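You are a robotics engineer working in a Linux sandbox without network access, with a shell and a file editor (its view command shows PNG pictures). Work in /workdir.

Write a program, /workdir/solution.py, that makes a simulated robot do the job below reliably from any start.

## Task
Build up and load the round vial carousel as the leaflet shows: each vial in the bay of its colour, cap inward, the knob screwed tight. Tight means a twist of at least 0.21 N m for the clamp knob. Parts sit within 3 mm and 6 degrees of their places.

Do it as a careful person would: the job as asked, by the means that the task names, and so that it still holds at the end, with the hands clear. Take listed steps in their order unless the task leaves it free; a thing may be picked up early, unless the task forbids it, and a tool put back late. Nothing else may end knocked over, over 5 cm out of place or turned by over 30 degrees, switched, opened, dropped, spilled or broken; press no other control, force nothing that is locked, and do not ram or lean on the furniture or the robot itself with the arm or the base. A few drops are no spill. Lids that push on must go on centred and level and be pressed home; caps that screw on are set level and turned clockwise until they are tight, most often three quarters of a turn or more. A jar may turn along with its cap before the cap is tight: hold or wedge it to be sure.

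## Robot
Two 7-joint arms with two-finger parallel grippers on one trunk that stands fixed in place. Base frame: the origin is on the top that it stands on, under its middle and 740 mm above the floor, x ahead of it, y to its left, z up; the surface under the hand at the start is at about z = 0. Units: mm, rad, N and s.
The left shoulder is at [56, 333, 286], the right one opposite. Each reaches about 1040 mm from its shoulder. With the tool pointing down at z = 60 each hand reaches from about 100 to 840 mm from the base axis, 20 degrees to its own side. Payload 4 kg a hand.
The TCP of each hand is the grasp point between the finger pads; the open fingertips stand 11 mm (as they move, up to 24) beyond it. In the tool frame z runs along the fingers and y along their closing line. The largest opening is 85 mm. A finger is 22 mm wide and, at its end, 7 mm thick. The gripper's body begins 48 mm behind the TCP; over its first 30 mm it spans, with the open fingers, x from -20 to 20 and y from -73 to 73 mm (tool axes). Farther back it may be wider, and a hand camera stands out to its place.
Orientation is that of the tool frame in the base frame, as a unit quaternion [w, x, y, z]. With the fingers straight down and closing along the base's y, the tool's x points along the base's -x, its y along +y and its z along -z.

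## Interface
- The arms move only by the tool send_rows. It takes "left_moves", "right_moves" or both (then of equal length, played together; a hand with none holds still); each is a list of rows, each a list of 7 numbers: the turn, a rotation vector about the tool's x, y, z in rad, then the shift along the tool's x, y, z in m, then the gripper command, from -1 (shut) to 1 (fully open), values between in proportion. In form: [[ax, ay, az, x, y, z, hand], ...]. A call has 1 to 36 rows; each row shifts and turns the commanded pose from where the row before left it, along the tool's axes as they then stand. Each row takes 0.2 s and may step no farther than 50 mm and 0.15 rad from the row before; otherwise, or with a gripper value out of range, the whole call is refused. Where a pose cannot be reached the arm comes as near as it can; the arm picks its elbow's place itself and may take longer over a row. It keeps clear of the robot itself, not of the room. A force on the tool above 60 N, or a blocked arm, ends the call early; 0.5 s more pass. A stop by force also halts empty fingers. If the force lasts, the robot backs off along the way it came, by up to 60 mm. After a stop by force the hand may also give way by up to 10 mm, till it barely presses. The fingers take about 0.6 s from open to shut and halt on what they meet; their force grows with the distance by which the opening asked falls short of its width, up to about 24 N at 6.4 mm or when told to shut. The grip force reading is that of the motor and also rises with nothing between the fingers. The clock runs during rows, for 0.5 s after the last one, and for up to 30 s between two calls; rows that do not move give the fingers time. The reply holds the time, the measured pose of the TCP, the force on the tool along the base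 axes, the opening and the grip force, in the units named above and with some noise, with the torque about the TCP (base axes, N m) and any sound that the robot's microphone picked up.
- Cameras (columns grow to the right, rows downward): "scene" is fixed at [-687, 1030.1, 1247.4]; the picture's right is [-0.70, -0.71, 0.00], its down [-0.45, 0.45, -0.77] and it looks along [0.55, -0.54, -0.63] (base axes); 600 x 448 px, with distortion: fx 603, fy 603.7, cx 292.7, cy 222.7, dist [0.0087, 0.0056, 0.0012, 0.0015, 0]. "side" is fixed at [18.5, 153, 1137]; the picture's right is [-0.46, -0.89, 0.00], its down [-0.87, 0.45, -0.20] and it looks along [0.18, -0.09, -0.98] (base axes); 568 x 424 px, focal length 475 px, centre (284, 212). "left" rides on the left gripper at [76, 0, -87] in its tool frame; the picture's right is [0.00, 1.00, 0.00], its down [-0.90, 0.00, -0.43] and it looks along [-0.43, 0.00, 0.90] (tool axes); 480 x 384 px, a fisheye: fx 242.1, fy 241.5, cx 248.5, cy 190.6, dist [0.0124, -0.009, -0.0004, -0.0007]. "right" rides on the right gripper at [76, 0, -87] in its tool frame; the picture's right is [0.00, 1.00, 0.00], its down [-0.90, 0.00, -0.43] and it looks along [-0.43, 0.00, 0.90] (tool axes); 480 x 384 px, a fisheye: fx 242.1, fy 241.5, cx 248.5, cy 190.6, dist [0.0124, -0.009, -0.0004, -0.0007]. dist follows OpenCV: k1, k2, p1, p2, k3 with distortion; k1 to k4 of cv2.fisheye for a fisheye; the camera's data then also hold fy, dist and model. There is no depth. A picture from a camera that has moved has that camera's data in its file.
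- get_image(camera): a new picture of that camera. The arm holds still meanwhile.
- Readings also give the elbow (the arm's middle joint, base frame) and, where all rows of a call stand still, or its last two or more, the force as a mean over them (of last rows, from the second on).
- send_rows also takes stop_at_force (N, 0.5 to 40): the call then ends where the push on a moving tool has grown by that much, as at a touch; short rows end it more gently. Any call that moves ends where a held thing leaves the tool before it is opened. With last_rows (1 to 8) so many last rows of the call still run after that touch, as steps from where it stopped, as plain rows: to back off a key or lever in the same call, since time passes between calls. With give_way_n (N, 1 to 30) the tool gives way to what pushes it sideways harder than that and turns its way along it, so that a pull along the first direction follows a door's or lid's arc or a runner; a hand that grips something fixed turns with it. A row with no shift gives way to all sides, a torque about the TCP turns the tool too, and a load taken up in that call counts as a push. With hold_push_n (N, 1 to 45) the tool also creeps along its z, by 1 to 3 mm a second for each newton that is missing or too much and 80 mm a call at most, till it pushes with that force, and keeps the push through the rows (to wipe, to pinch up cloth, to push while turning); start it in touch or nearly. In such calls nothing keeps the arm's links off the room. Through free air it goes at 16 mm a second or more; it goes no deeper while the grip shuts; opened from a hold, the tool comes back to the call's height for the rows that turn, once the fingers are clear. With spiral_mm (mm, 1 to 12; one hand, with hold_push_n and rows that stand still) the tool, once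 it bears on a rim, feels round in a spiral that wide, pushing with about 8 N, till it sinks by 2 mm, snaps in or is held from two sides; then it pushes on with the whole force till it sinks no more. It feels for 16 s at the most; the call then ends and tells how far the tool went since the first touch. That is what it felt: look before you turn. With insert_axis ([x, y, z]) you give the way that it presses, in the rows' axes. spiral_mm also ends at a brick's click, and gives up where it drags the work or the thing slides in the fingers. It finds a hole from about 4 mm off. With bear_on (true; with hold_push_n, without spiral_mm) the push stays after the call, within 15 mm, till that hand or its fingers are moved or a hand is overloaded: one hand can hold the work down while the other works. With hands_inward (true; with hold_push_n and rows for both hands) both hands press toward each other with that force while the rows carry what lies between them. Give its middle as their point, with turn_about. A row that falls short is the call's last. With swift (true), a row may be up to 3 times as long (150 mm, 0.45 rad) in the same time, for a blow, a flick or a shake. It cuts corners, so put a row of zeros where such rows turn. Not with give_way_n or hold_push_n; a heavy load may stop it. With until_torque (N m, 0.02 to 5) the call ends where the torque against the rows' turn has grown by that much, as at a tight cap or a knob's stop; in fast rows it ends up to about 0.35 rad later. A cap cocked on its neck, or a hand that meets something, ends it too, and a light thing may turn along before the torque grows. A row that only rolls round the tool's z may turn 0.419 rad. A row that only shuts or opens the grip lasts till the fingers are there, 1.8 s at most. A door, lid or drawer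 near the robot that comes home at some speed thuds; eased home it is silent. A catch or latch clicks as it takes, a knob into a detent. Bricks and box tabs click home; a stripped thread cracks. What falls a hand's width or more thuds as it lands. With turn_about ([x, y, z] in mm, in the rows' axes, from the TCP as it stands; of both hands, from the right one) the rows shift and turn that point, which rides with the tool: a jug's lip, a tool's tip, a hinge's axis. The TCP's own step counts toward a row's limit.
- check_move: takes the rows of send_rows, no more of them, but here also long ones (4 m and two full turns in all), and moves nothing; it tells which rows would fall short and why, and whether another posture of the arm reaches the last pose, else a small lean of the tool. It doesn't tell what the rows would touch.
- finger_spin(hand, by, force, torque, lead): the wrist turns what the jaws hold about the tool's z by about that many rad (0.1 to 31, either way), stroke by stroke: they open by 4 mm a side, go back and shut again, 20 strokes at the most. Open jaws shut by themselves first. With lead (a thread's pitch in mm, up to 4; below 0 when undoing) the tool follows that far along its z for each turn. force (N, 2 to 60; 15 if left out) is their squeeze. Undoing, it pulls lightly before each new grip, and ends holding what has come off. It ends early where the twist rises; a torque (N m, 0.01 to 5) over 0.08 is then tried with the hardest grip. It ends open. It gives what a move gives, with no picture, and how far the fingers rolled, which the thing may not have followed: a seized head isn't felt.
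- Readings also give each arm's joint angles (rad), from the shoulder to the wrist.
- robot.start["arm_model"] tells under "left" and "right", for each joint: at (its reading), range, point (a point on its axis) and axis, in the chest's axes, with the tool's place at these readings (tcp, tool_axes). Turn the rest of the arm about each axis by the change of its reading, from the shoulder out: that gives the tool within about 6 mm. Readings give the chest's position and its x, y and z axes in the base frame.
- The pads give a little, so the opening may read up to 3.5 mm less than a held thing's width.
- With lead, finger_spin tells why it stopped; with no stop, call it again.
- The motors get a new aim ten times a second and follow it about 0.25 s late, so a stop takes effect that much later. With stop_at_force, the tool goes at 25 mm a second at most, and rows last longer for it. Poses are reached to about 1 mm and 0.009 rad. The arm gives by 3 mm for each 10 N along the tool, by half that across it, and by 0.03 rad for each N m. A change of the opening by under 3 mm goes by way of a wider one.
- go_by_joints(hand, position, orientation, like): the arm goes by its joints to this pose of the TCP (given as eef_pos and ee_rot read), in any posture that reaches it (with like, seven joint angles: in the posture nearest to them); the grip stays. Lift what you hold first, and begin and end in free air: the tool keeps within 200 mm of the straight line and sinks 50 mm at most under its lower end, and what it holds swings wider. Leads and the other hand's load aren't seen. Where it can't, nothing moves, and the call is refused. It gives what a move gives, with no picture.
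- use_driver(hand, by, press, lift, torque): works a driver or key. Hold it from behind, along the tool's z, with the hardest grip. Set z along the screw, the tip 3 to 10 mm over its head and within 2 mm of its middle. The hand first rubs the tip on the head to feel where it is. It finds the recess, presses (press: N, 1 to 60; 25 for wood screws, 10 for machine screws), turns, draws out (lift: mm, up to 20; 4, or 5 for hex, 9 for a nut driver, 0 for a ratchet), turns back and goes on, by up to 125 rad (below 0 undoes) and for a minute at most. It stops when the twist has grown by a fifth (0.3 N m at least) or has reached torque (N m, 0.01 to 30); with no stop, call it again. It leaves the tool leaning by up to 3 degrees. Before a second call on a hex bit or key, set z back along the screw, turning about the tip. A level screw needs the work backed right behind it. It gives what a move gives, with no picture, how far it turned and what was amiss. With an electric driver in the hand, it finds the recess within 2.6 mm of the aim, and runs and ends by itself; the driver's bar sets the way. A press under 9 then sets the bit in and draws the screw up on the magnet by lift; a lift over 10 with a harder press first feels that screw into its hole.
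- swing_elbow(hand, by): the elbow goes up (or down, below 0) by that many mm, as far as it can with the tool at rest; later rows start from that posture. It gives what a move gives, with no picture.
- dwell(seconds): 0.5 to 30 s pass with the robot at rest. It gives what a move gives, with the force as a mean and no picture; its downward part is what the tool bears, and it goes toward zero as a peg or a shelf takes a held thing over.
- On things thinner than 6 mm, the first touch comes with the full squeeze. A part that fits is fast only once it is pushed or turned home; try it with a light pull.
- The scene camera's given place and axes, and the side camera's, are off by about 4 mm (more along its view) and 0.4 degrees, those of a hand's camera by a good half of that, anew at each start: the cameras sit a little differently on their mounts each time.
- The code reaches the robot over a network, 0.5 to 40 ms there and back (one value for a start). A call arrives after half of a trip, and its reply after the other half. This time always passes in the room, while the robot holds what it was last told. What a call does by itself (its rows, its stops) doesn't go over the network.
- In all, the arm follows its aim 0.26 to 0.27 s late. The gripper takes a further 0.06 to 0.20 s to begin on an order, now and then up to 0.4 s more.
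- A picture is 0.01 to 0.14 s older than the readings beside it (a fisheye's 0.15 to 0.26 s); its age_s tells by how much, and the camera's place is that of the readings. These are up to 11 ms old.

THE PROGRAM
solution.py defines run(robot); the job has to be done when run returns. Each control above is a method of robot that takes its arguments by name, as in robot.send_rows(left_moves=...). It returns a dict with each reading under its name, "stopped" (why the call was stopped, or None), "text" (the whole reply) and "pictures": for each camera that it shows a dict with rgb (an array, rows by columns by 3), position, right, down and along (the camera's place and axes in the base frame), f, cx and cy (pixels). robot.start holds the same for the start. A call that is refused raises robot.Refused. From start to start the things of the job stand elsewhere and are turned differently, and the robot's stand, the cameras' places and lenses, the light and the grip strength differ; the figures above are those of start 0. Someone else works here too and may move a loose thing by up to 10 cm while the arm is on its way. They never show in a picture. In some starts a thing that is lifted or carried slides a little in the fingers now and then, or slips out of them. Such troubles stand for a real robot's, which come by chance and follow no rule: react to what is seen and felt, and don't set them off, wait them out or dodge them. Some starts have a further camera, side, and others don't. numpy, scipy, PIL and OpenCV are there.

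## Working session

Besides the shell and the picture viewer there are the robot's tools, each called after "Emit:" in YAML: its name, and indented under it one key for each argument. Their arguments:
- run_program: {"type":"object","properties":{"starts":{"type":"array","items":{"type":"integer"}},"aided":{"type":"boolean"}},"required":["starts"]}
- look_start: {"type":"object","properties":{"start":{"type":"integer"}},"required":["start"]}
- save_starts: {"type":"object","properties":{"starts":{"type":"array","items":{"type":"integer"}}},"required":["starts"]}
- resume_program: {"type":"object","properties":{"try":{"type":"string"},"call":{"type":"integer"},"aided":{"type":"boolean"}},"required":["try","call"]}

Start 0 reads:
time: 0.0
left_eef_pos: [434.3, 327.1, 324.8]
left_ee_rot: [0.001, -0.001, 1.0, 0.0]
left_ft_force: [-0.4, 1.0, -0.2]
left_wrist_torque: [0.03, 0.03, 0.02]
left_width: 85.2
left_grip_force: 0.1
left_joint angles: [-0.935, 0.572, -1.543, 1.599, 0.574, 1.531, 2.513]
left_elbow: [180.7, 515.6, 643.7]
right_eef_pos: [375.9, -13.0, 274.5]
right_ee_rot: [0.0, 0.0, 1.0, 0.0]
right_ft_force: [0.0, -0.6, 0.3]
right_wrist_torque: [-0.01, 0.03, 0.03]
right_width: 85.2
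right_grip_force: 0.1
right_joint angles: [0.745, 0.361, -0.054, 1.518, 0.019, 1.262, 2.34]
right_elbow: [169.8, -233.7, 681.1]
chest position: [0.1, 0.0, 285.8]
chest axes: [[1.0, 0.0004, 0.0], [-0.0004, 1.0, 0.0], [0.0, 0.0, 1.0]]
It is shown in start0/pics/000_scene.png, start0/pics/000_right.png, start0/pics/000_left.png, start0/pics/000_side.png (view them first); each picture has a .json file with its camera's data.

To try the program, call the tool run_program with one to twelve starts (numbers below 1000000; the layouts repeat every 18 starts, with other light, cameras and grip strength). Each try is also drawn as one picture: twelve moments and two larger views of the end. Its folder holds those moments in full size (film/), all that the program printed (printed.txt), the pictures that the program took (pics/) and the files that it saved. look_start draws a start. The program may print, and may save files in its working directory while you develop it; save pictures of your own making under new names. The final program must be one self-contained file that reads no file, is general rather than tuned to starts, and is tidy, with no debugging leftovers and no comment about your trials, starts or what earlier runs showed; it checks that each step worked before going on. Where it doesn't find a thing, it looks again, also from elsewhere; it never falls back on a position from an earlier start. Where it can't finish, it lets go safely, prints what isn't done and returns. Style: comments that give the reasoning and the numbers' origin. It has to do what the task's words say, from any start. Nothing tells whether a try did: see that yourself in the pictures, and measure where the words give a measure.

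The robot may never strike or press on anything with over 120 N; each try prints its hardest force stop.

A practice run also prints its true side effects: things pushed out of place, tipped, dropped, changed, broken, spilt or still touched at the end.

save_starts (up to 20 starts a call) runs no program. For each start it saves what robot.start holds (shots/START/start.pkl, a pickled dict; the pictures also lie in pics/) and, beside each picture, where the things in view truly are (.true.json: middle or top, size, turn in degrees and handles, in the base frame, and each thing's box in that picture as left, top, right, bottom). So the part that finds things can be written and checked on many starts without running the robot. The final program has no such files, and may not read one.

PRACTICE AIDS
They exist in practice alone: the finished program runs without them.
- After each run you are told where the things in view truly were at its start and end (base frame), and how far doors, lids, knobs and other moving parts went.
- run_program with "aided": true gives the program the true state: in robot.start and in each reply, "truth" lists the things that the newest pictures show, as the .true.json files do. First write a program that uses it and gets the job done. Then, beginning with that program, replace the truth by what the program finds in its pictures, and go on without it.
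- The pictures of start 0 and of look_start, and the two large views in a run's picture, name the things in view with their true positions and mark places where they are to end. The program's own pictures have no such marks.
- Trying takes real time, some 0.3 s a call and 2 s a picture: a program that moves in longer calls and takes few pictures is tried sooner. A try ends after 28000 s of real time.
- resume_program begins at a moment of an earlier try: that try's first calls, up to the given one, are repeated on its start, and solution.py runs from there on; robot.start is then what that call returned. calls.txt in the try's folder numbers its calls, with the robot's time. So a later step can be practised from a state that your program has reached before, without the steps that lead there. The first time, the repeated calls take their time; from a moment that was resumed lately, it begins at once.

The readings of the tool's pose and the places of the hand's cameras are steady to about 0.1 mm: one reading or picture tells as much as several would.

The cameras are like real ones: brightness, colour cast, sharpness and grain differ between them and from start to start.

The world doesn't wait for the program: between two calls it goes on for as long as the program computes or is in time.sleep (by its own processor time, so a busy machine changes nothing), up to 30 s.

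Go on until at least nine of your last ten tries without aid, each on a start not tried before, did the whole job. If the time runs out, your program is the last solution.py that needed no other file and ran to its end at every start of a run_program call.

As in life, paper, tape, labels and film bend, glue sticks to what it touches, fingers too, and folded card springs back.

```bash
cd /workdir; ls -laR . | head -60; nproc; free -g; python3 -c "import numpy, scipy, cv2, PIL; print(numpy.__version__, scipy.__version__, cv2.__version__, PIL.__version__)"; python3 --version
```

```text
.:
total 16
drwxr-xr-x  4 agent agent 4096 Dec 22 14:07 .
drwxr-xr-x 22 root  root  4096 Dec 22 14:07 ..
drwxr-xr-x  2 agent agent 4096 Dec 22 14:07 pics
drwxr-xr-x  3 agent agent 4096 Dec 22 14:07 start0

./pics:
total 8
drwxr-xr-x 2 agent agent 4096 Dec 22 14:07 .
drwxr-xr-x 4 agent agent 4096 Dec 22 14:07 ..

./start0:
total 12
drwxr-xr-x 3 agent agent 4096 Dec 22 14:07 .
drwxr-xr-x 4 agent agent 4096 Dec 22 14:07 ..
drwxr-xr-x 2 agent agent 4096 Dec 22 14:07 pics

./start0/pics:
total 1292
drwxr-xr-x 2 agent agent   4096 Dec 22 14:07 .
drwxr-xr-x 3 agent agent   4096 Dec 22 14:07 ..
-rw-r--r-- 1 agent agent    270 Jan  1  1970 000_left.json
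-rw-r--r-- 1 agent agent 246871 Jan  1  1970 000_left.png
-rw-r--r-- 1 agent agent    270 Jan  1  1970 000_right.json
-rw-r--r-- 1 agent agent 279398 Jan  1  1970 000_right.png
-rw-r--r-- 1 agent agent    274 Jan  1  1970 000_scene.json
-rw-r--r-- 1 agent agent 390529 Jan  1  1970 000_scene.png
-rw-r--r-- 1 agent agent    193 Jan  1  1970 000_side.json
-rw-r--r-- 1 agent agent 372714 Jan  1  1970 000_side.png
2
               total        used        free      shared  buff/cache   available
Mem:               3           0           3           0           0           3
Swap:              0           0           0
2.3.5 1.16.1 4.12.0 12.3.0
Python 3.13.15
```

View /workdir/start0/pics/000_scene.png

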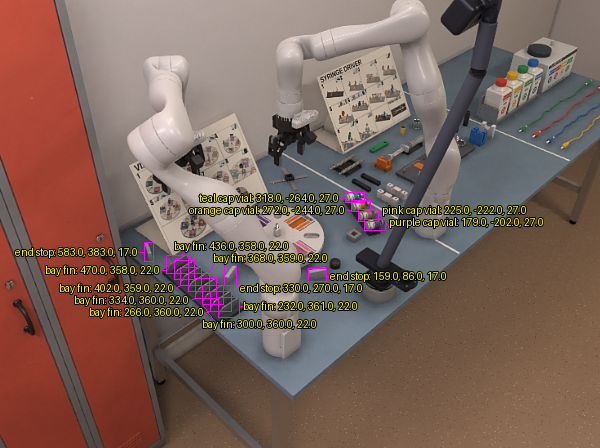

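View /workdir/start0/pics/000_right.png

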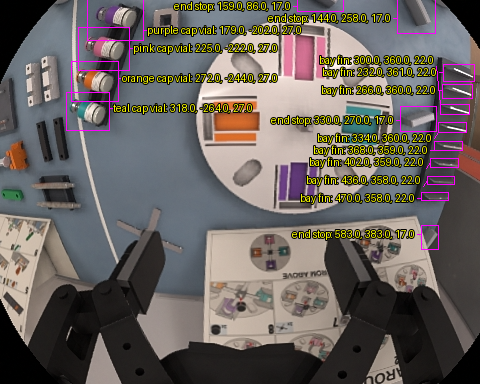

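View /workdir/start0/pics/000_left.png

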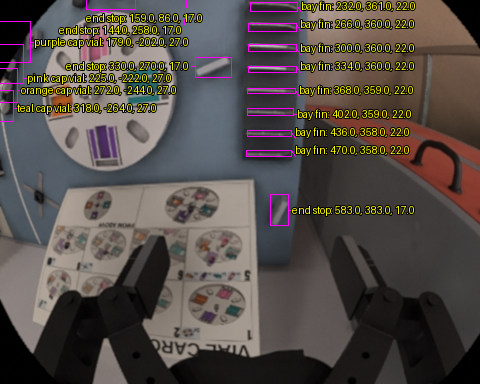

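View /workdir/start0/pics/000_side.png

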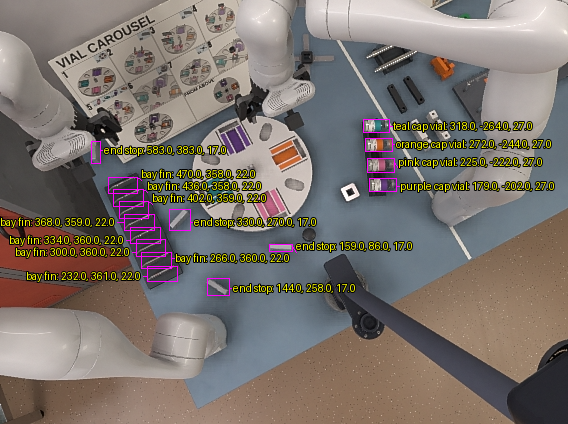

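Emit:
save_starts:
  starts: [0,1,2,3,4,5,6,7,8,9,10,11,12,13,14,15,16,17]

```text
shots/0: start.pkl, pics/000_scene.true.json, pics/000_right.true.json, pics/000_left.true.json, pics/000_side.true.json
shots/1: start.pkl, pics/000_scene.true.json, pics/000_right.true.json, pics/000_left.true.json, pics/000_side.true.json
shots/2: start.pkl, pics/000_scene.true.json, pics/000_right.true.json, pics/000_left.true.json, pics/000_side.true.json
shots/3: start.pkl, pics/000_scene.true.json, pics/000_right.true.json, pics/000_left.true.json, pics/000_side.true.json
shots/4: start.pkl, pics/000_scene.true.json, pics/000_right.true.json, pics/000_left.true.json, pics/000_side.true.json
shots/5: start.pkl, pics/000_scene.true.json, pics/000_right.true.json, pics/000_left.true.json, pics/000_side.true.json
shots/6: start.pkl, pics/000_scene.true.json, pics/000_right.true.json, pics/000_left.true.json, pics/000_side.true.json
shots/7: start.pkl, pics/000_scene.true.json, pics/000_right.true.json, pics/000_left.true.json, pics/000_side.true.json
shots/8: start.pkl, pics/000_scene.true.json, pics/000_right.true.json, pics/000_left.true.json, pics/000_side.true.json
shots/9: start.pkl, pics/000_scene.true.json, pics/000_right.true.json, pics/000_left.true.json, pics/000_side.true.json
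shots/10: start.pkl, pics/000_scene.true.json, pics/000_right.true.json, pics/000_left.true.json, pics/000_side.true.json
shots/11: start.pkl, pics/000_scene.true.json, pics/000_right.true.json, pics/000_left.true.json, pics/000_side.true.json
shots/12: start.pkl, pics/000_scene.true.json, pics/000_right.true.json, pics/000_left.true.json, pics/000_side.true.json
shots/13: start.pkl, pics/000_scene.true.json, pics/000_right.true.json, pics/000_left.true.json, pics/000_side.true.json
shots/14: start.pkl, pics/000_scene.true.json, pics/000_right.true.json, pics/000_left.true.json, pics/000_side.true.json
shots/15: start.pkl, pics/000_scene.true.json, pics/000_right.true.json, pics/000_left.true.json, pics/000_side.true.json
shots/16: start.pkl, pics/000_scene.true.json, pics/000_right.true.json, pics/000_left.true.json, pics/000_side.true.json
shots/17: start.pkl, pics/000_scene.true.json, pics/000_right.true.json, pics/000_left.true.json, pics/000_side.true.json
```

```bash
cd /workdir; cat start0/pics/*.json; ls -R shots | head -40
```

```text
{"position": [358.1, 326.5, 410.7], "right": [-0.0021, 1.0, -0.0007], "down": [0.9012, 0.0021, 0.4334], "along": [0.4334, 0.0003, -0.9012], "f": 242.1, "cx": 248.5, "cy": 190.6, "fy": 241.5, "dist": [0.0124, -0.009, -0.0004, -0.0007], "model": "fisheye", "age_s": 0.239}{"position": [301.3, -13.7, 361.9], "right": [-0.0009, 1.0, -0.0001], "down": [0.9018, 0.0008, 0.4321], "along": [0.4321, 0.0003, -0.9018], "f": 242.1, "cx": 248.5, "cy": 190.6, "fy": 241.5, "dist": [0.0124, -0.009, -0.0004, -0.0007], "model": "fisheye", "age_s": 0.252}{"position": [-687.0, 1030.1, 1247.4], "right": [-0.7036, -0.7106, 0.0], "down": [-0.45, 0.4456, -0.7739], "along": [0.5499, -0.5445, -0.6333], "f": 603.0, "cx": 292.7, "cy": 222.7, "fy": 603.7, "dist":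 [0.0087, 0.0056, 0.0012, 0.0015, 0], "model": "radial", "age_s": 0.065}{"position": [18.5, 153.0, 1137.0], "right": [-0.4616, -0.8871, 0.0], "down": [-0.8682, 0.4518, -0.205], "along": [0.1819, -0.0946, -0.9788], "f": 475.4, "cx": 284.0, "cy": 212.0, "age_s": 0.1}shots:
0
1
10
11
12
13
14
15
16
17
2
3
4
5
6
7
8
9

shots/0:
pics
start.pkl

shots/0/pics:
000_left.json
000_left.png
000_left.true.json
000_right.json
000_right.png
000_right.true.json
000_scene.json
000_scene.png
000_scene.true.json
000_side.json
000_side.png
000_side.true.json

shots/1:
pics
```

```bash
cd /workdir; cat shots/0/pics/000_side.true.json; echo; python3 -c "
import pickle,pprint
d=pickle.load(open('shots/0/start.pkl','rb'))
for k,v in d.items():
    if k=='pictures':
        for c,p in v.items(): print(c,{a:(b.shape if a=='rgb' else b) for a,b in p.items()})
    else: print(k,':',v)
"
```

```text
{"time_s": 0.0, "things": [{"name": "bay fin", "centre": [232.0, 361.0, 22.0], "size": [72.0, 3.0, 34.0], "yaw": -91.0, "tilt": 0, "foot_top_z": [5.0, 39.0], "box": [147, 266, 177, 281]}, {"name": "bay fin", "centre": [266.0, 360.0, 22.0], "size": [72.0, 3.0, 34.0], "yaw": -91.0, "tilt": 0, "foot_top_z": [5.0, 39.0], "box": [141, 252, 171, 268]}, {"name": "bay fin", "centre": [300.0, 360.0, 22.0], "size": [72.0, 3.0, 34.0], "yaw": -91.0, "tilt": 0, "foot_top_z": [5.0, 39.0], "box": [136, 239, 165, 256]}, {"name": "bay fin", "centre": [334.0, 360.0, 22.0], "size": [72.0, 3.0, 34.0], "yaw": -91.0, "tilt": 0, "foot_top_z": [5.0, 39.0], "box": [130, 227, 160, 243]}, {"name": "bay fin", "centre": [368.0, 359.0, 22.0], "size": [72.0, 3.0, 34.0], "yaw": -91.0, "tilt": 0, "foot_top_z": [5.0, 39.0], "box": [124, 214, 154, 230]}, {"name": "bay fin", "centre": [402.0, 359.0, 22.0], "size": [72.0, 3.0, 34.0], "yaw":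 -91.0, "tilt": 0, "foot_top_z": [5.0, 39.0], "box": [119, 201, 148, 218]}, {"name": "bay fin", "centre": [436.0, 358.0, 22.0], "size": [72.0, 3.0, 34.0], "yaw": -91.0, "tilt": 0, "foot_top_z": [5.0, 39.0], "box": [113, 189, 143, 206]}, {"name": "bay fin", "centre": [470.0, 358.0, 22.0], "size": [72.0, 3.0, 34.0], "yaw": -91.0, "tilt": 0, "foot_top_z": [5.0, 39.0], "box": [108, 177, 137, 193]}, {"name": "end stop", "centre": [159.0, 86.0, 17.0], "size": [12.0, 52.0, 33.0], "yaw": 151.0, "tilt": 0, "foot_top_z": [0.0, 33.0], "box": [269, 244, 292, 251]}, {"name": "end stop", "centre": [330.0, 270.0, 17.0], "size": [12.0, 52.0, 33.0], "yaw": 22.0, "tilt": 0, "foot_top_z": [0.0, 33.0], "box": [169, 209, 190, 230]}, {"name": "end stop", "centre": [583.0, 383.0, 17.0], "size": [12.0, 52.0, 33.0], "yaw": 68.0, "tilt": 0, "foot_top_z": [0.0, 33.0], "box": [91, 141, 100, 163]}, {"name": "end stop", "centre": [144.0, 258.0, 17.0], "size": [12.0, 52.0, 33.0], "yaw": 120.0, "tilt": 0, "foot_top_z": [0.0, 33.0], "box": [207, 278, 229, 295]}, {"name": "orange cap vial", "centre": [272.0, -244.0, 27.0], "size": [30.0, 30.0, 60.0], "yaw": 156.0, "tilt": 90, "foot_top_z": [11.0, 43.0], "box": [365, 138, 392, 151]}, {"name": "purple cap vial", "centre": [179.0, -202.0, 27.0], "size": [30.0, 30.0, 60.0], "yaw": -24.0, "tilt": 90, "foot_top_z": [11.0, 43.0], "box": [369, 178, 396, 191]}, {"name": "teal cap vial", "centre": [318.0, -264.0, 27.0], "size": [30.0, 30.0, 60.0], "yaw": 156.0, "tilt": 90, "foot_top_z": [11.0, 43.0], "box": [363, 119, 389, 132]}, {"name": "pink cap vial", "centre": [225.0, -222.0, 27.0], "size": [30.0, 30.0, 60.0], "yaw": -24.0, "tilt": 90, "foot_top_z": [11.0, 43.0], "box": [367, 158, 394, 172]}]}
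stopped : None
text : time: 0.0
left_eef_pos: [434.3, 327.1, 324.8]
left_ee_rot: [0.001, -0.001, 1.0, 0.0]
left_ft_force: [-0.4, 1.0, -0.2]
left_wrist_torque: [0.03, 0.03, 0.02]
left_width: 85.2
left_grip_force: 0.1
left_joint angles: [-0.935, 0.572, -1.543, 1.599, 0.574, 1.531, 2.513]
left_elbow: [180.7, 515.6, 643.7]
right_eef_pos: [375.9, -13.0, 274.5]
right_ee_rot: [0.0, 0.0, 1.0, 0.0]
right_ft_force: [0.0, -0.6, 0.3]
right_wrist_torque: [-0.01, 0.03, 0.03]
right_width: 85.2
right_grip_force: 0.1
right_joint angles: [0.745, 0.361, -0.054, 1.518, 0.019, 1.262, 2.34]
right_elbow: [169.8, -233.7, 681.1]
chest position: [0.1, 0.0, 285.8]
chest axes: [[1.0, 0.0004, 0.0], [-0.0004, 1.0, 0.0], [0.0, 0.0, 1.0]]
time : 0.0
left_eef_pos : [434.3, 327.1, 324.8]
left_ee_rot : [0.001, -0.001, 1.0, 0.0]
left_ft_force : [-0.4, 1.0, -0.2]
left_wrist_torque : [0.03, 0.03, 0.02]
left_width : 85.2
left_grip_force : 0.1
left_joint angles : [-0.935, 0.572, -1.543, 1.599, 0.574, 1.531, 2.513]
left_elbow : [180.7, 515.6, 643.7]
right_eef_pos : [375.9, -13.0, 274.5]
right_ee_rot : [0.0, 0.0, 1.0, 0.0]
right_ft_force : [0.0, -0.6, 0.3]
right_wrist_torque : [-0.01, 0.03, 0.03]
right_width : 85.2
right_grip_force : 0.1
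right_joint angles : [0.745, 0.361, -0.054, 1.518, 0.019, 1.262, 2.34]
right_elbow : [169.8, -233.7, 681.1]
chest position : [0.1, 0.0, 285.8]
chest axes : [[1.0, 0.0004, 0.0], [-0.0004, 1.0, 0.0], [0.0, 0.0, 1.0]]
scene {'position': array([-687. , 1030.1, 1247.4]), 'right': array([-0.7036, -0.7106,  0.    ]), 'down': array([-0.45  ,  0.4456, -0.7739]), 'along': array([ 0.5499, -0.5445, -0.6333]), 'f': 603.0, 'cx': 292.7, 'cy': 222.7, 'fy': 603.7, 'dist': array([0.0087, 0.0056, 0.0012, 0.0015, 0.    ]), 'model': 'radial', 'age_s': 0.065, 'rgb': (448, 600, 3)}
right {'position': array([301.3, -13.7, 361.9]), 'right': array([-9.e-04,  1.e+00, -1.e-04]), 'down': array([9.018e-01, 8.000e-04, 4.321e-01]), 'along': array([ 4.321e-01,  3.000e-04, -9.018e-01]), 'f': 242.1, 'cx': 248.5, 'cy': 190.6, 'fy': 241.5, 'dist': array([ 0.0124, -0.009 , -0.0004, -0.0007]), 'model': 'fisheye', 'age_s': 0.252, 'rgb': (384, 480, 3)}
left {'position': array([358.1, 326.5, 410.7]), 'right': array([-2.1e-03,  1.0e+00, -7.0e-04]), 'down': array([0.9012, 0.0021, 0.4334]), 'along': array([ 4.334e-01,  3.000e-04, -9.012e-01]), 'f': 242.1, 'cx': 248.5, 'cy': 190.6, 'fy': 241.5, 'dist': array([ 0.0124, -0.009 , -0.0004, -0.0007]), 'model': 'fisheye', 'age_s': 0.239, 'rgb': (384, 480, 3)}
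side {'position': array([  18.5,  153. , 1137. ]), 'right': array([-0.4616, -0.8871,  0.    ]), 'down': array([-0.8682,  0.4518, -0.205 ]), 'along': array([ 0.1819, -0.0946, -0.9788]), 'f': 475.4, 'cx': 284.0, 'cy': 212.0, 'age_s': 0.1, 'rgb': (424, 568, 3)}
arm_model : {'left': {'at': [-0.93602, 0.57282, -1.54339, 1.59907, 0.57369, 1.53065, 2.51327], 'range': [[-3.05433, 3.05433], [-2.19911, 2.19911], [-3.05433, 3.05433], [0.03491, 2.53073], [-3.05433, 3.05433], [-2.04204, 2.04204], [-3.05433, 3.05433]], 'point': [[60.0, 330.0, -128.3], [55.7, 333.2, 0.0], [118.2, 428.8, 176.8], [182.8, 516.2, 357.1], [348.4, 389.6, 352.5], [434.0, 327.3, 348.4], [434.1, 327.1, 180.9]], 'axis': [[0.0, 0.0, -1.0], [-0.8052, 0.593, 0.0], [0.3215, 0.4365, 0.8403], [0.476, 0.6927, -0.5419], [0.8092, -0.5863, -0.0386], [0.5867, 0.8098, 0.0005], [0.0015, -0.0005, -1.0]], 'slides': [False, False, False, False, False, False, False], 'tcp': [434.4, 327.0, 38.9], 'tool_axes': [[-1.0, -0.0013, -0.0015], [-0.0013, 1.0, -0.0005], [0.0015, -0.0005, -1.0]]}, 'right': {'at': [0.74613, 0.36076, -0.05341, 1.51931, 0.01972, 1.26187, 2.33996], 'range': [[-3.05433, 3.05433], [-2.19911, 2.19911], [-3.05433, 3.05433], [0.03491, 2.53073], [-3.05433, 3.05433], [-2.04204, 2.04204], [-3.05433, 3.05433]], 'point': [[60.0, -330.0, -128.3], [63.6, -333.9, 0.0], [122.5, -288.2, 196.9], [172.5, -233.3, 393.8], [306.0, -86.2, 330.6], [376.1, -13.5, 298.4], [376.0, -13.4, 131.0]], 'axis': [[0.0, 0.0, 1.0], [-0.6787, 0.7344, 0.0], [-0.2593, -0.2396, -0.9356], [-0.7144, 0.6995, 0.0188], [-0.6624, -0.6848, 0.3039], [-0.7188, 0.6953, 0.0], [-0.0001, -0.0001, 1.0]], 'slides': [False, False, False, False, False, False, False], 'tcp': [376.0, -13.4, -11.1], 'tool_axes': [[-1.0, -0.0004, -0.0001], [-0.0004, 1.0, 0.0001], [0.0001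, 0.0001, -1.0]]}}
```

```bash
cd /workdir; mkdir -p tmp; python3 -c "
import cv2
for c in ['side','right','left','scene']:
    im=cv2.imread(f'shots/0/pics/000_{c}.png')
    cv2.imwrite(f'tmp/{c}0.png',cv2.resize(im,None,fx=3,fy=3,interpolation=cv2.INTER_CUBIC))
"
```

```text
(no output)
```

View /workdir/tmp/side0.png

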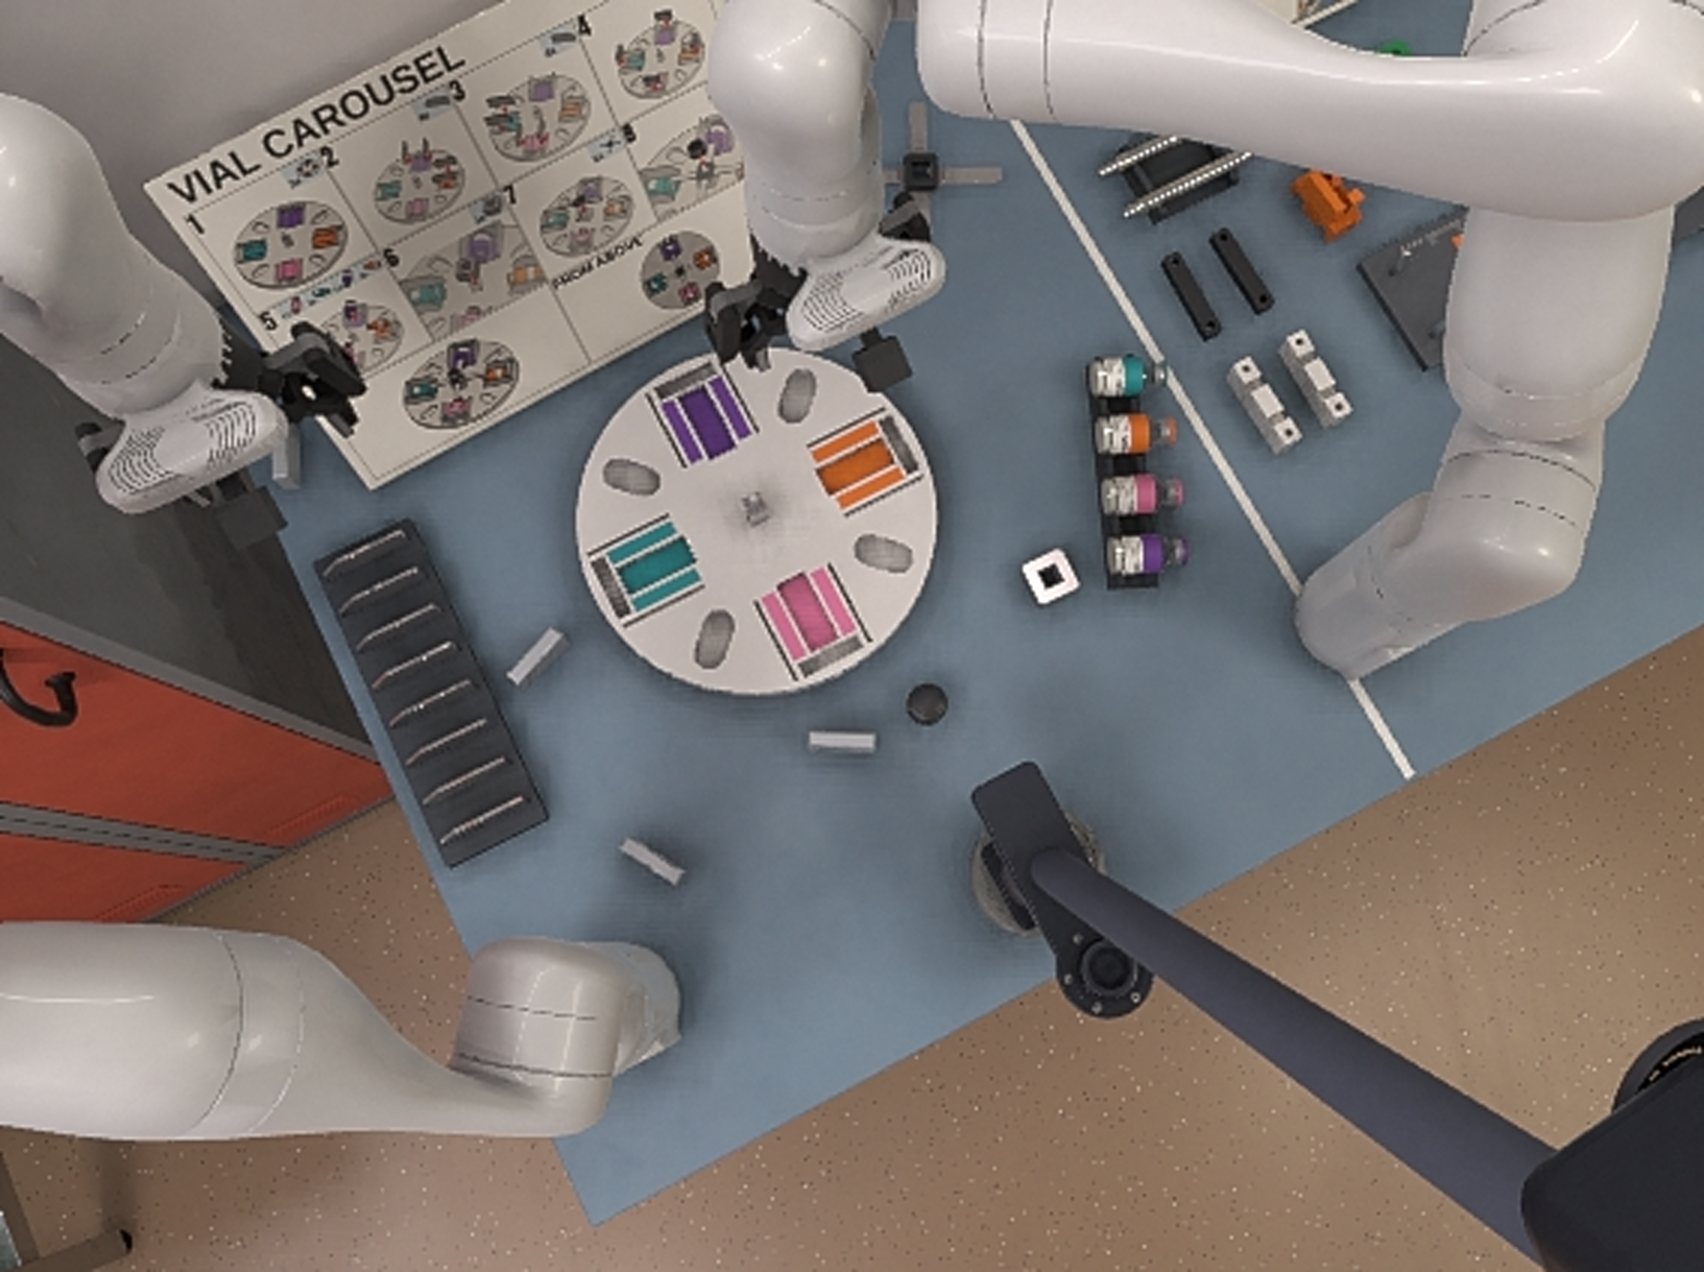

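View /workdir/tmp/right0.png

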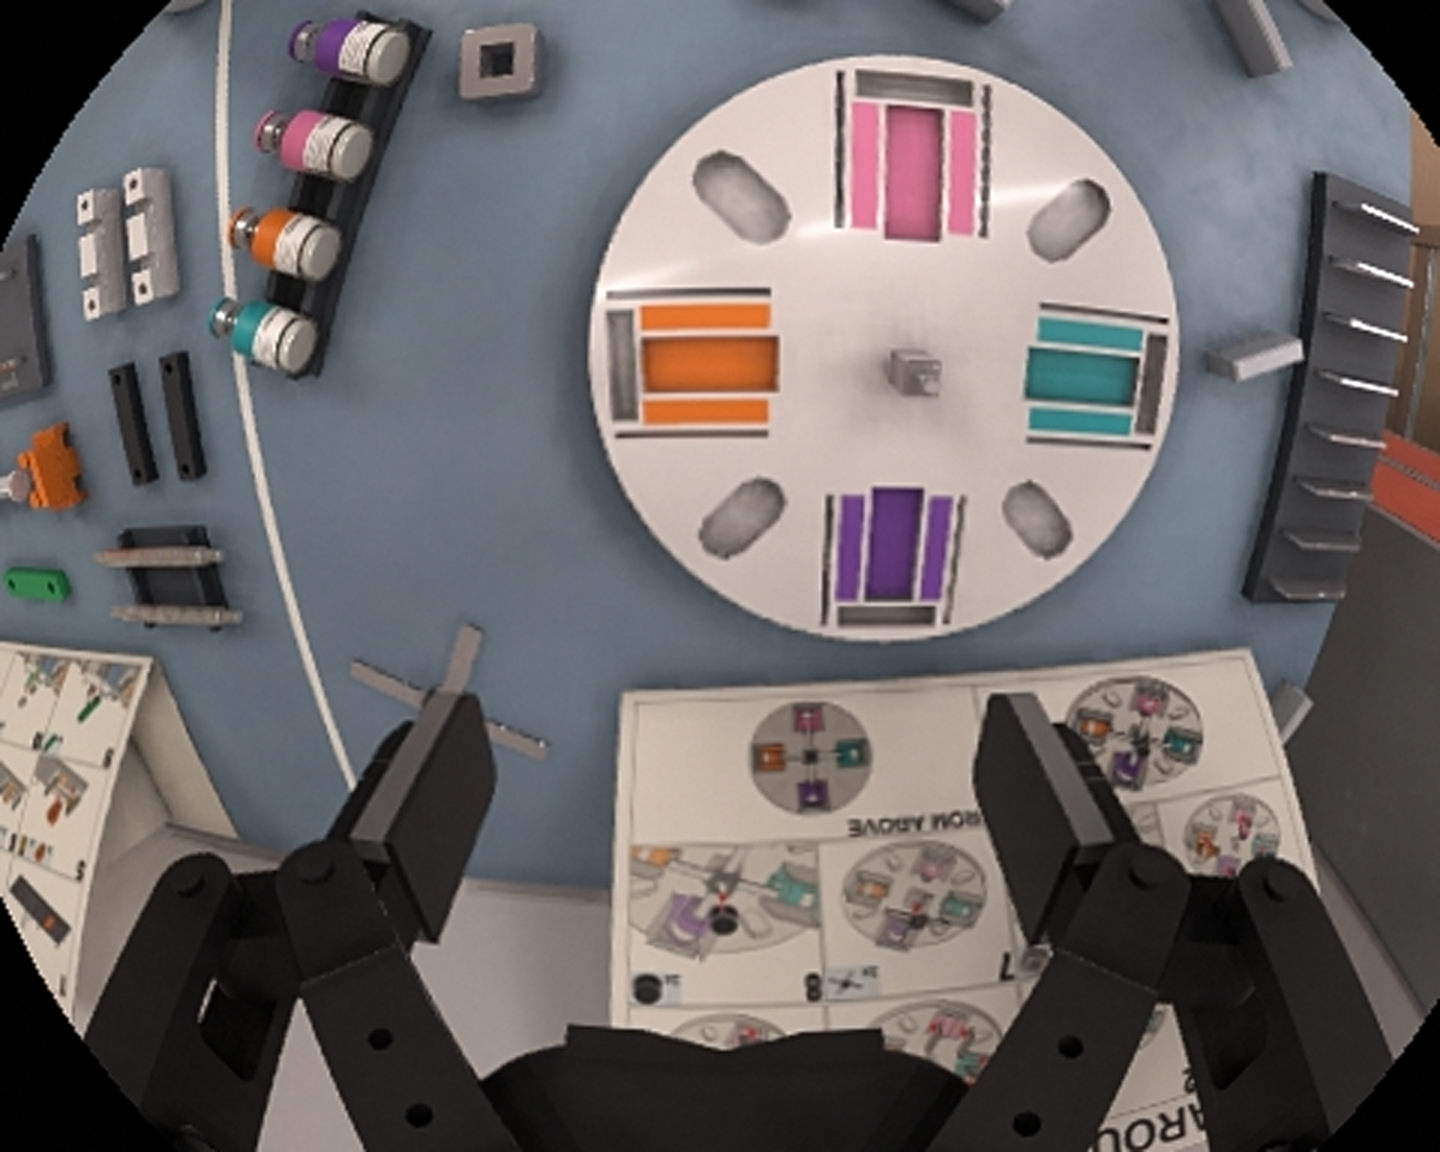

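```bash
cd /workdir; python3 -c "
import cv2, os, numpy as np
for g in range(3):
    ims=[]
    for s in range(g*6,g*6+6):
        p=f'shots/{s}/pics/000_side.png'
        im=cv2.imread(p) if os.path.exists(p) else np.zeros((424,568,3),np.uint8)
        im=cv2.resize(im,(568,424))
        cv2.putText(im,str(s),(5,25),0,0.9,(0,255,255),2)
        ims.append(im)
    cv2.imwrite(f'tmp/sides{g}.png',np.vstack([np.hstack(ims[:3]),np.hstack(ims[3:])]))
"
for s in 0 1 2 3 4 5 6 7 8 9 10 11 12 13 14 15 16 17; do python3 -c "
import pickle,json,glob
d=pickle.load(open('shots/$s/start.pkl','rb'))
print($s, d['left_eef_pos'], d['right_eef_pos'], d['left_ee_rot'], d['right_ee_rot'], d['chest position'], {c:(p['rgb'].shape,p['f'],list(p['position'])) if c in ('side','scene') else (p['rgb'].shape,p['f']) for c,p in d['pictures'].items()})
" | sed 's/np.float64//g'; done
```

```text
0 [434.3, 327.1, 324.8] [375.9, -13.0, 274.5] [0.001, -0.001, 1.0, 0.0] [0.0, 0.0, 1.0, 0.0] [0.1, 0.0, 285.8] {'scene': ((448, 600, 3), 603.0, [(-687.0), (1030.1), (1247.4)]), 'right': ((384, 480, 3), 242.1), 'left': ((384, 480, 3), 242.1), 'side': ((424, 568, 3), 475.4, [(18.5), (153.0), (1137.0)])}
1 [416.7, 349.3, 280.2] [452.7, -80.5, 323.6] [0.001, -0.001, 1.0, 0.0] [0.0, 0.0, 1.0, 0.0] [0.0, 0.1, 285.6] {'scene': ((448, 600, 3), 603.0, [(-574.7), (825.2), (900.6)]), 'right': ((384, 480, 3), 242.1), 'left': ((384, 480, 3), 242.1), 'side': ((424, 568, 3), 447.0, [(540.5), (-716.4), (712.3)])}
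2 [473.1, 494.6, 343.4] [374.1, 38.6, 311.0] [0.0, 0.0, 1.0, -0.002] [0.0, 0.0, 1.0, 0.0] [-0.0, -0.1, 285.8] {'scene': ((448, 600, 3), 496.8, [(-187.8), (-321.1), (853.1)]), 'right': ((384, 480, 3), 242.1), 'left': ((384, 480, 3), 242.1), 'side': ((424, 568, 3), 582.5, [(-783.5), (1185.5), (988.4)])}
3 [471.9, 413.3, 318.9] [376.0, -12.5, 255.6] [0.001, 0.0, 1.0, 0.0] [0.0, 0.0, 1.0, 0.0] [0.1, 0.2, 285.8] {'scene': ((448, 600, 3), 547.1, [(-316.8), (603.9), (808.9)]), 'right': ((384, 480, 3), 242.1), 'left': ((384, 480, 3), 242.1), 'side': ((424, 568, 3), 531.7, [(-267.0), (-455.0), (860.6)])}
4 [425.5, 460.7, 337.3] [375.3, -24.8, 270.7] [0.0, 0.0, 1.0, 0.0] [0.0, -0.001, 1.0, 0.0] [0.1, 0.0, 285.7] {'scene': ((448, 600, 3), 603.0, [(-582.1), (1130.4), (1355.2)]), 'right': ((384, 480, 3), 242.1), 'left': ((384, 480, 3), 242.1), 'side': ((424, 568, 3), 472.8, [(438.3), (-734.6), (789.5)])}
5 [373.1, 469.7, 359.6] [374.6, 31.9, 289.6] [0.0, 0.0, 1.0, 0.0] [0.0, -0.001, 1.0, 0.0] [0.0, -0.2, 285.9] {'scene': ((448, 600, 3), 603.0, [(200.7), (825.5), (833.8)]), 'right': ((384, 480, 3), 242.1), 'left': ((384, 480, 3), 242.1), 'side': ((424, 568, 3), 582.5, [(-75.2), (-872.4), (1063.1)])}
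6 [417.6, 348.1, 314.8] [375.5, -24.0, 273.5] [0.001, -0.001, 1.0, 0.0] [0.0, 0.0, 1.0, 0.0] [-0.1, 0.0, 285.8] {'scene': ((448, 600, 3), 553.5, [(281.1), (805.9), (736.1)]), 'right': ((384, 480, 3), 242.1), 'left': ((384, 480, 3), 242.1), 'side': ((424, 568, 3), 582.5, [(-376.3), (697.0), (1081.7)])}
7 [396.4, 485.6, 325.2] [452.4, 82.2, 301.8] [0.0, 0.0, 1.0, 0.0] [0.0, 0.0, 1.0, 0.0] [-0.0, 0.1, 285.8] {'scene': ((448, 600, 3), 541.2, [(121.2), (751.0), (923.3)]), 'right': ((384, 480, 3), 242.1), 'left': ((384, 480, 3), 242.1), 'side': ((424, 568, 3), 471.4, [(94.2), (38.6), (1134.2)])}
8 [528.2, 402.9, 300.6] [374.5, -34.2, 295.2] [0.0, 0.0, 1.0, 0.0] [0.0, 0.0, 1.0, 0.0] [0.1, 0.1, 285.7] {'scene': ((448, 600, 3), 595.9, [(289.4), (738.2), (877.7)]), 'right': ((384, 480, 3), 242.1), 'left': ((384, 480, 3), 242.1), 'side': ((424, 568, 3), 582.5, [(-601.3), (1045.3), (476.2)])}
9 [447.4, 390.1, 307.4] [373.9, 41.8, 330.9] [0.0, 0.0, 1.0, 0.0] [0.0, 0.0, 1.0, 0.0] [0.0, -0.0, 285.9] {'scene': ((448, 600, 3), 555.1, [(301.2), (-772.9), (677.4)]), 'right': ((384, 480, 3), 242.1), 'left': ((384, 480, 3), 242.1), 'side': ((424, 568, 3), 582.5, [(-499.8), (1765.0), (1320.0)])}
10 [492.2, 515.0, 285.1] [375.0, 29.6, 345.1] [0.001, 0.0, 1.0, 0.0] [0.0, 0.0, 1.0, 0.0] [-0.1, 0.1, 285.7] {'scene': ((448, 600, 3), 603.0, [(-360.6), (924.8), (1032.4)]), 'right': ((384, 480, 3), 242.1), 'left': ((384, 480, 3), 242.1), 'side': ((424, 568, 3), 546.1, [(326.4), (736.8), (933.5)])}
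11 [428.2, 618.6, 252.1] [374.5, 35.4, 281.8] [0.0, 0.0, 1.0, 0.0] [0.0, 0.0, 1.0, 0.0] [-0.0, -0.1, 285.7] {'scene': ((448, 600, 3), 523.5, [(-89.7), (-209.5), (914.0)]), 'right': ((384, 480, 3), 242.1), 'left': ((384, 480, 3), 242.1), 'side': ((424, 568, 3), 518.1, [(213.7), (994.0), (771.0)])}
12 [62.0, 676.3, 333.8] [375.3, 27.8, 288.8] [0.0, 0.0, 1.0, 0.0] [0.0, 0.0, 1.0, 0.0] [-0.2, -0.2, 285.8] {'scene': ((448, 600, 3), 501.2, [(94.3), (1175.0), (762.2)]), 'right': ((384, 480, 3), 242.1), 'left': ((384, 480, 3), 242.1), 'side': ((424, 568, 3), 499.8, [(49.4), (-158.0), (960.2)])}
13 [432.0, 454.1, 264.4] [375.2, 27.9, 316.6] [0.0, 0.0, 1.0, 0.0] [0.0, 0.0, 1.0, 0.0] [-0.2, -0.2, 285.8] {'scene': ((448, 600, 3), 603.0, [(246.2), (-1122.1), (828.1)]), 'right': ((384, 480, 3), 242.1), 'left': ((384, 480, 3), 242.1), 'side': ((424, 568, 3), 582.5, [(-278.3), (1501.4), (1017.9)])}
14 [424.0, 461.9, 280.4] [376.0, 15.9, 289.8] [0.0, 0.0, 1.0, 0.0] [0.0, 0.0, 1.0, 0.0] [-0.2, 0.0, 285.7] {'scene': ((448, 600, 3), 603.0, [(-355.0), (844.4), (1583.8)]), 'right': ((384, 480, 3), 242.1), 'left': ((384, 480, 3), 242.1), 'side': ((424, 568, 3), 495.7, [(-78.4), (506.3), (974.2)])}
15 [380.3, 482.2, 350.6] [376.2, 10.7, 253.4] [0.0, 0.0, 1.0, 0.0] [0.0, 0.0, 1.0, 0.0] [0.0, -0.2, 285.8] {'scene': ((448, 600, 3), 456.8, [(-161.7), (-327.1), (921.7)]), 'right': ((384, 480, 3), 242.1), 'left': ((384, 480, 3), 242.1), 'side': ((424, 568, 3), 570.9, [(201.8), (744.5), (921.6)])}
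16 [425.2, 460.9, 293.3] [376.4, 3.7, 256.4] [0.0, 0.0, 1.0, 0.0] [0.0, 0.0, 1.0, 0.0] [-0.1, 0.2, 285.7] {'scene': ((448, 600, 3), 603.0, [(-384.2), (698.4), (1210.9)]), 'right': ((384, 480, 3), 242.1), 'left': ((384, 480, 3), 242.1), 'side': ((424, 568, 3), 582.5, [(-578.1), (-731.2), (1514.0)])}
17 [443.1, 443.8, 277.5] [376.0, 7.9, 255.3] [0.0, 0.0, 1.0, 0.0] [0.0, 0.0, 1.0, 0.0] [0.0, 0.0, 285.7] {'scene': ((448, 600, 3), 603.0, [(-146.6), (881.1), (1185.7)]), 'right': ((384, 480, 3), 242.1), 'left': ((384, 480, 3), 242.1), 'side': ((424, 568, 3), 582.5, [(-443.5), (-771.7), (1557.8)])}
```

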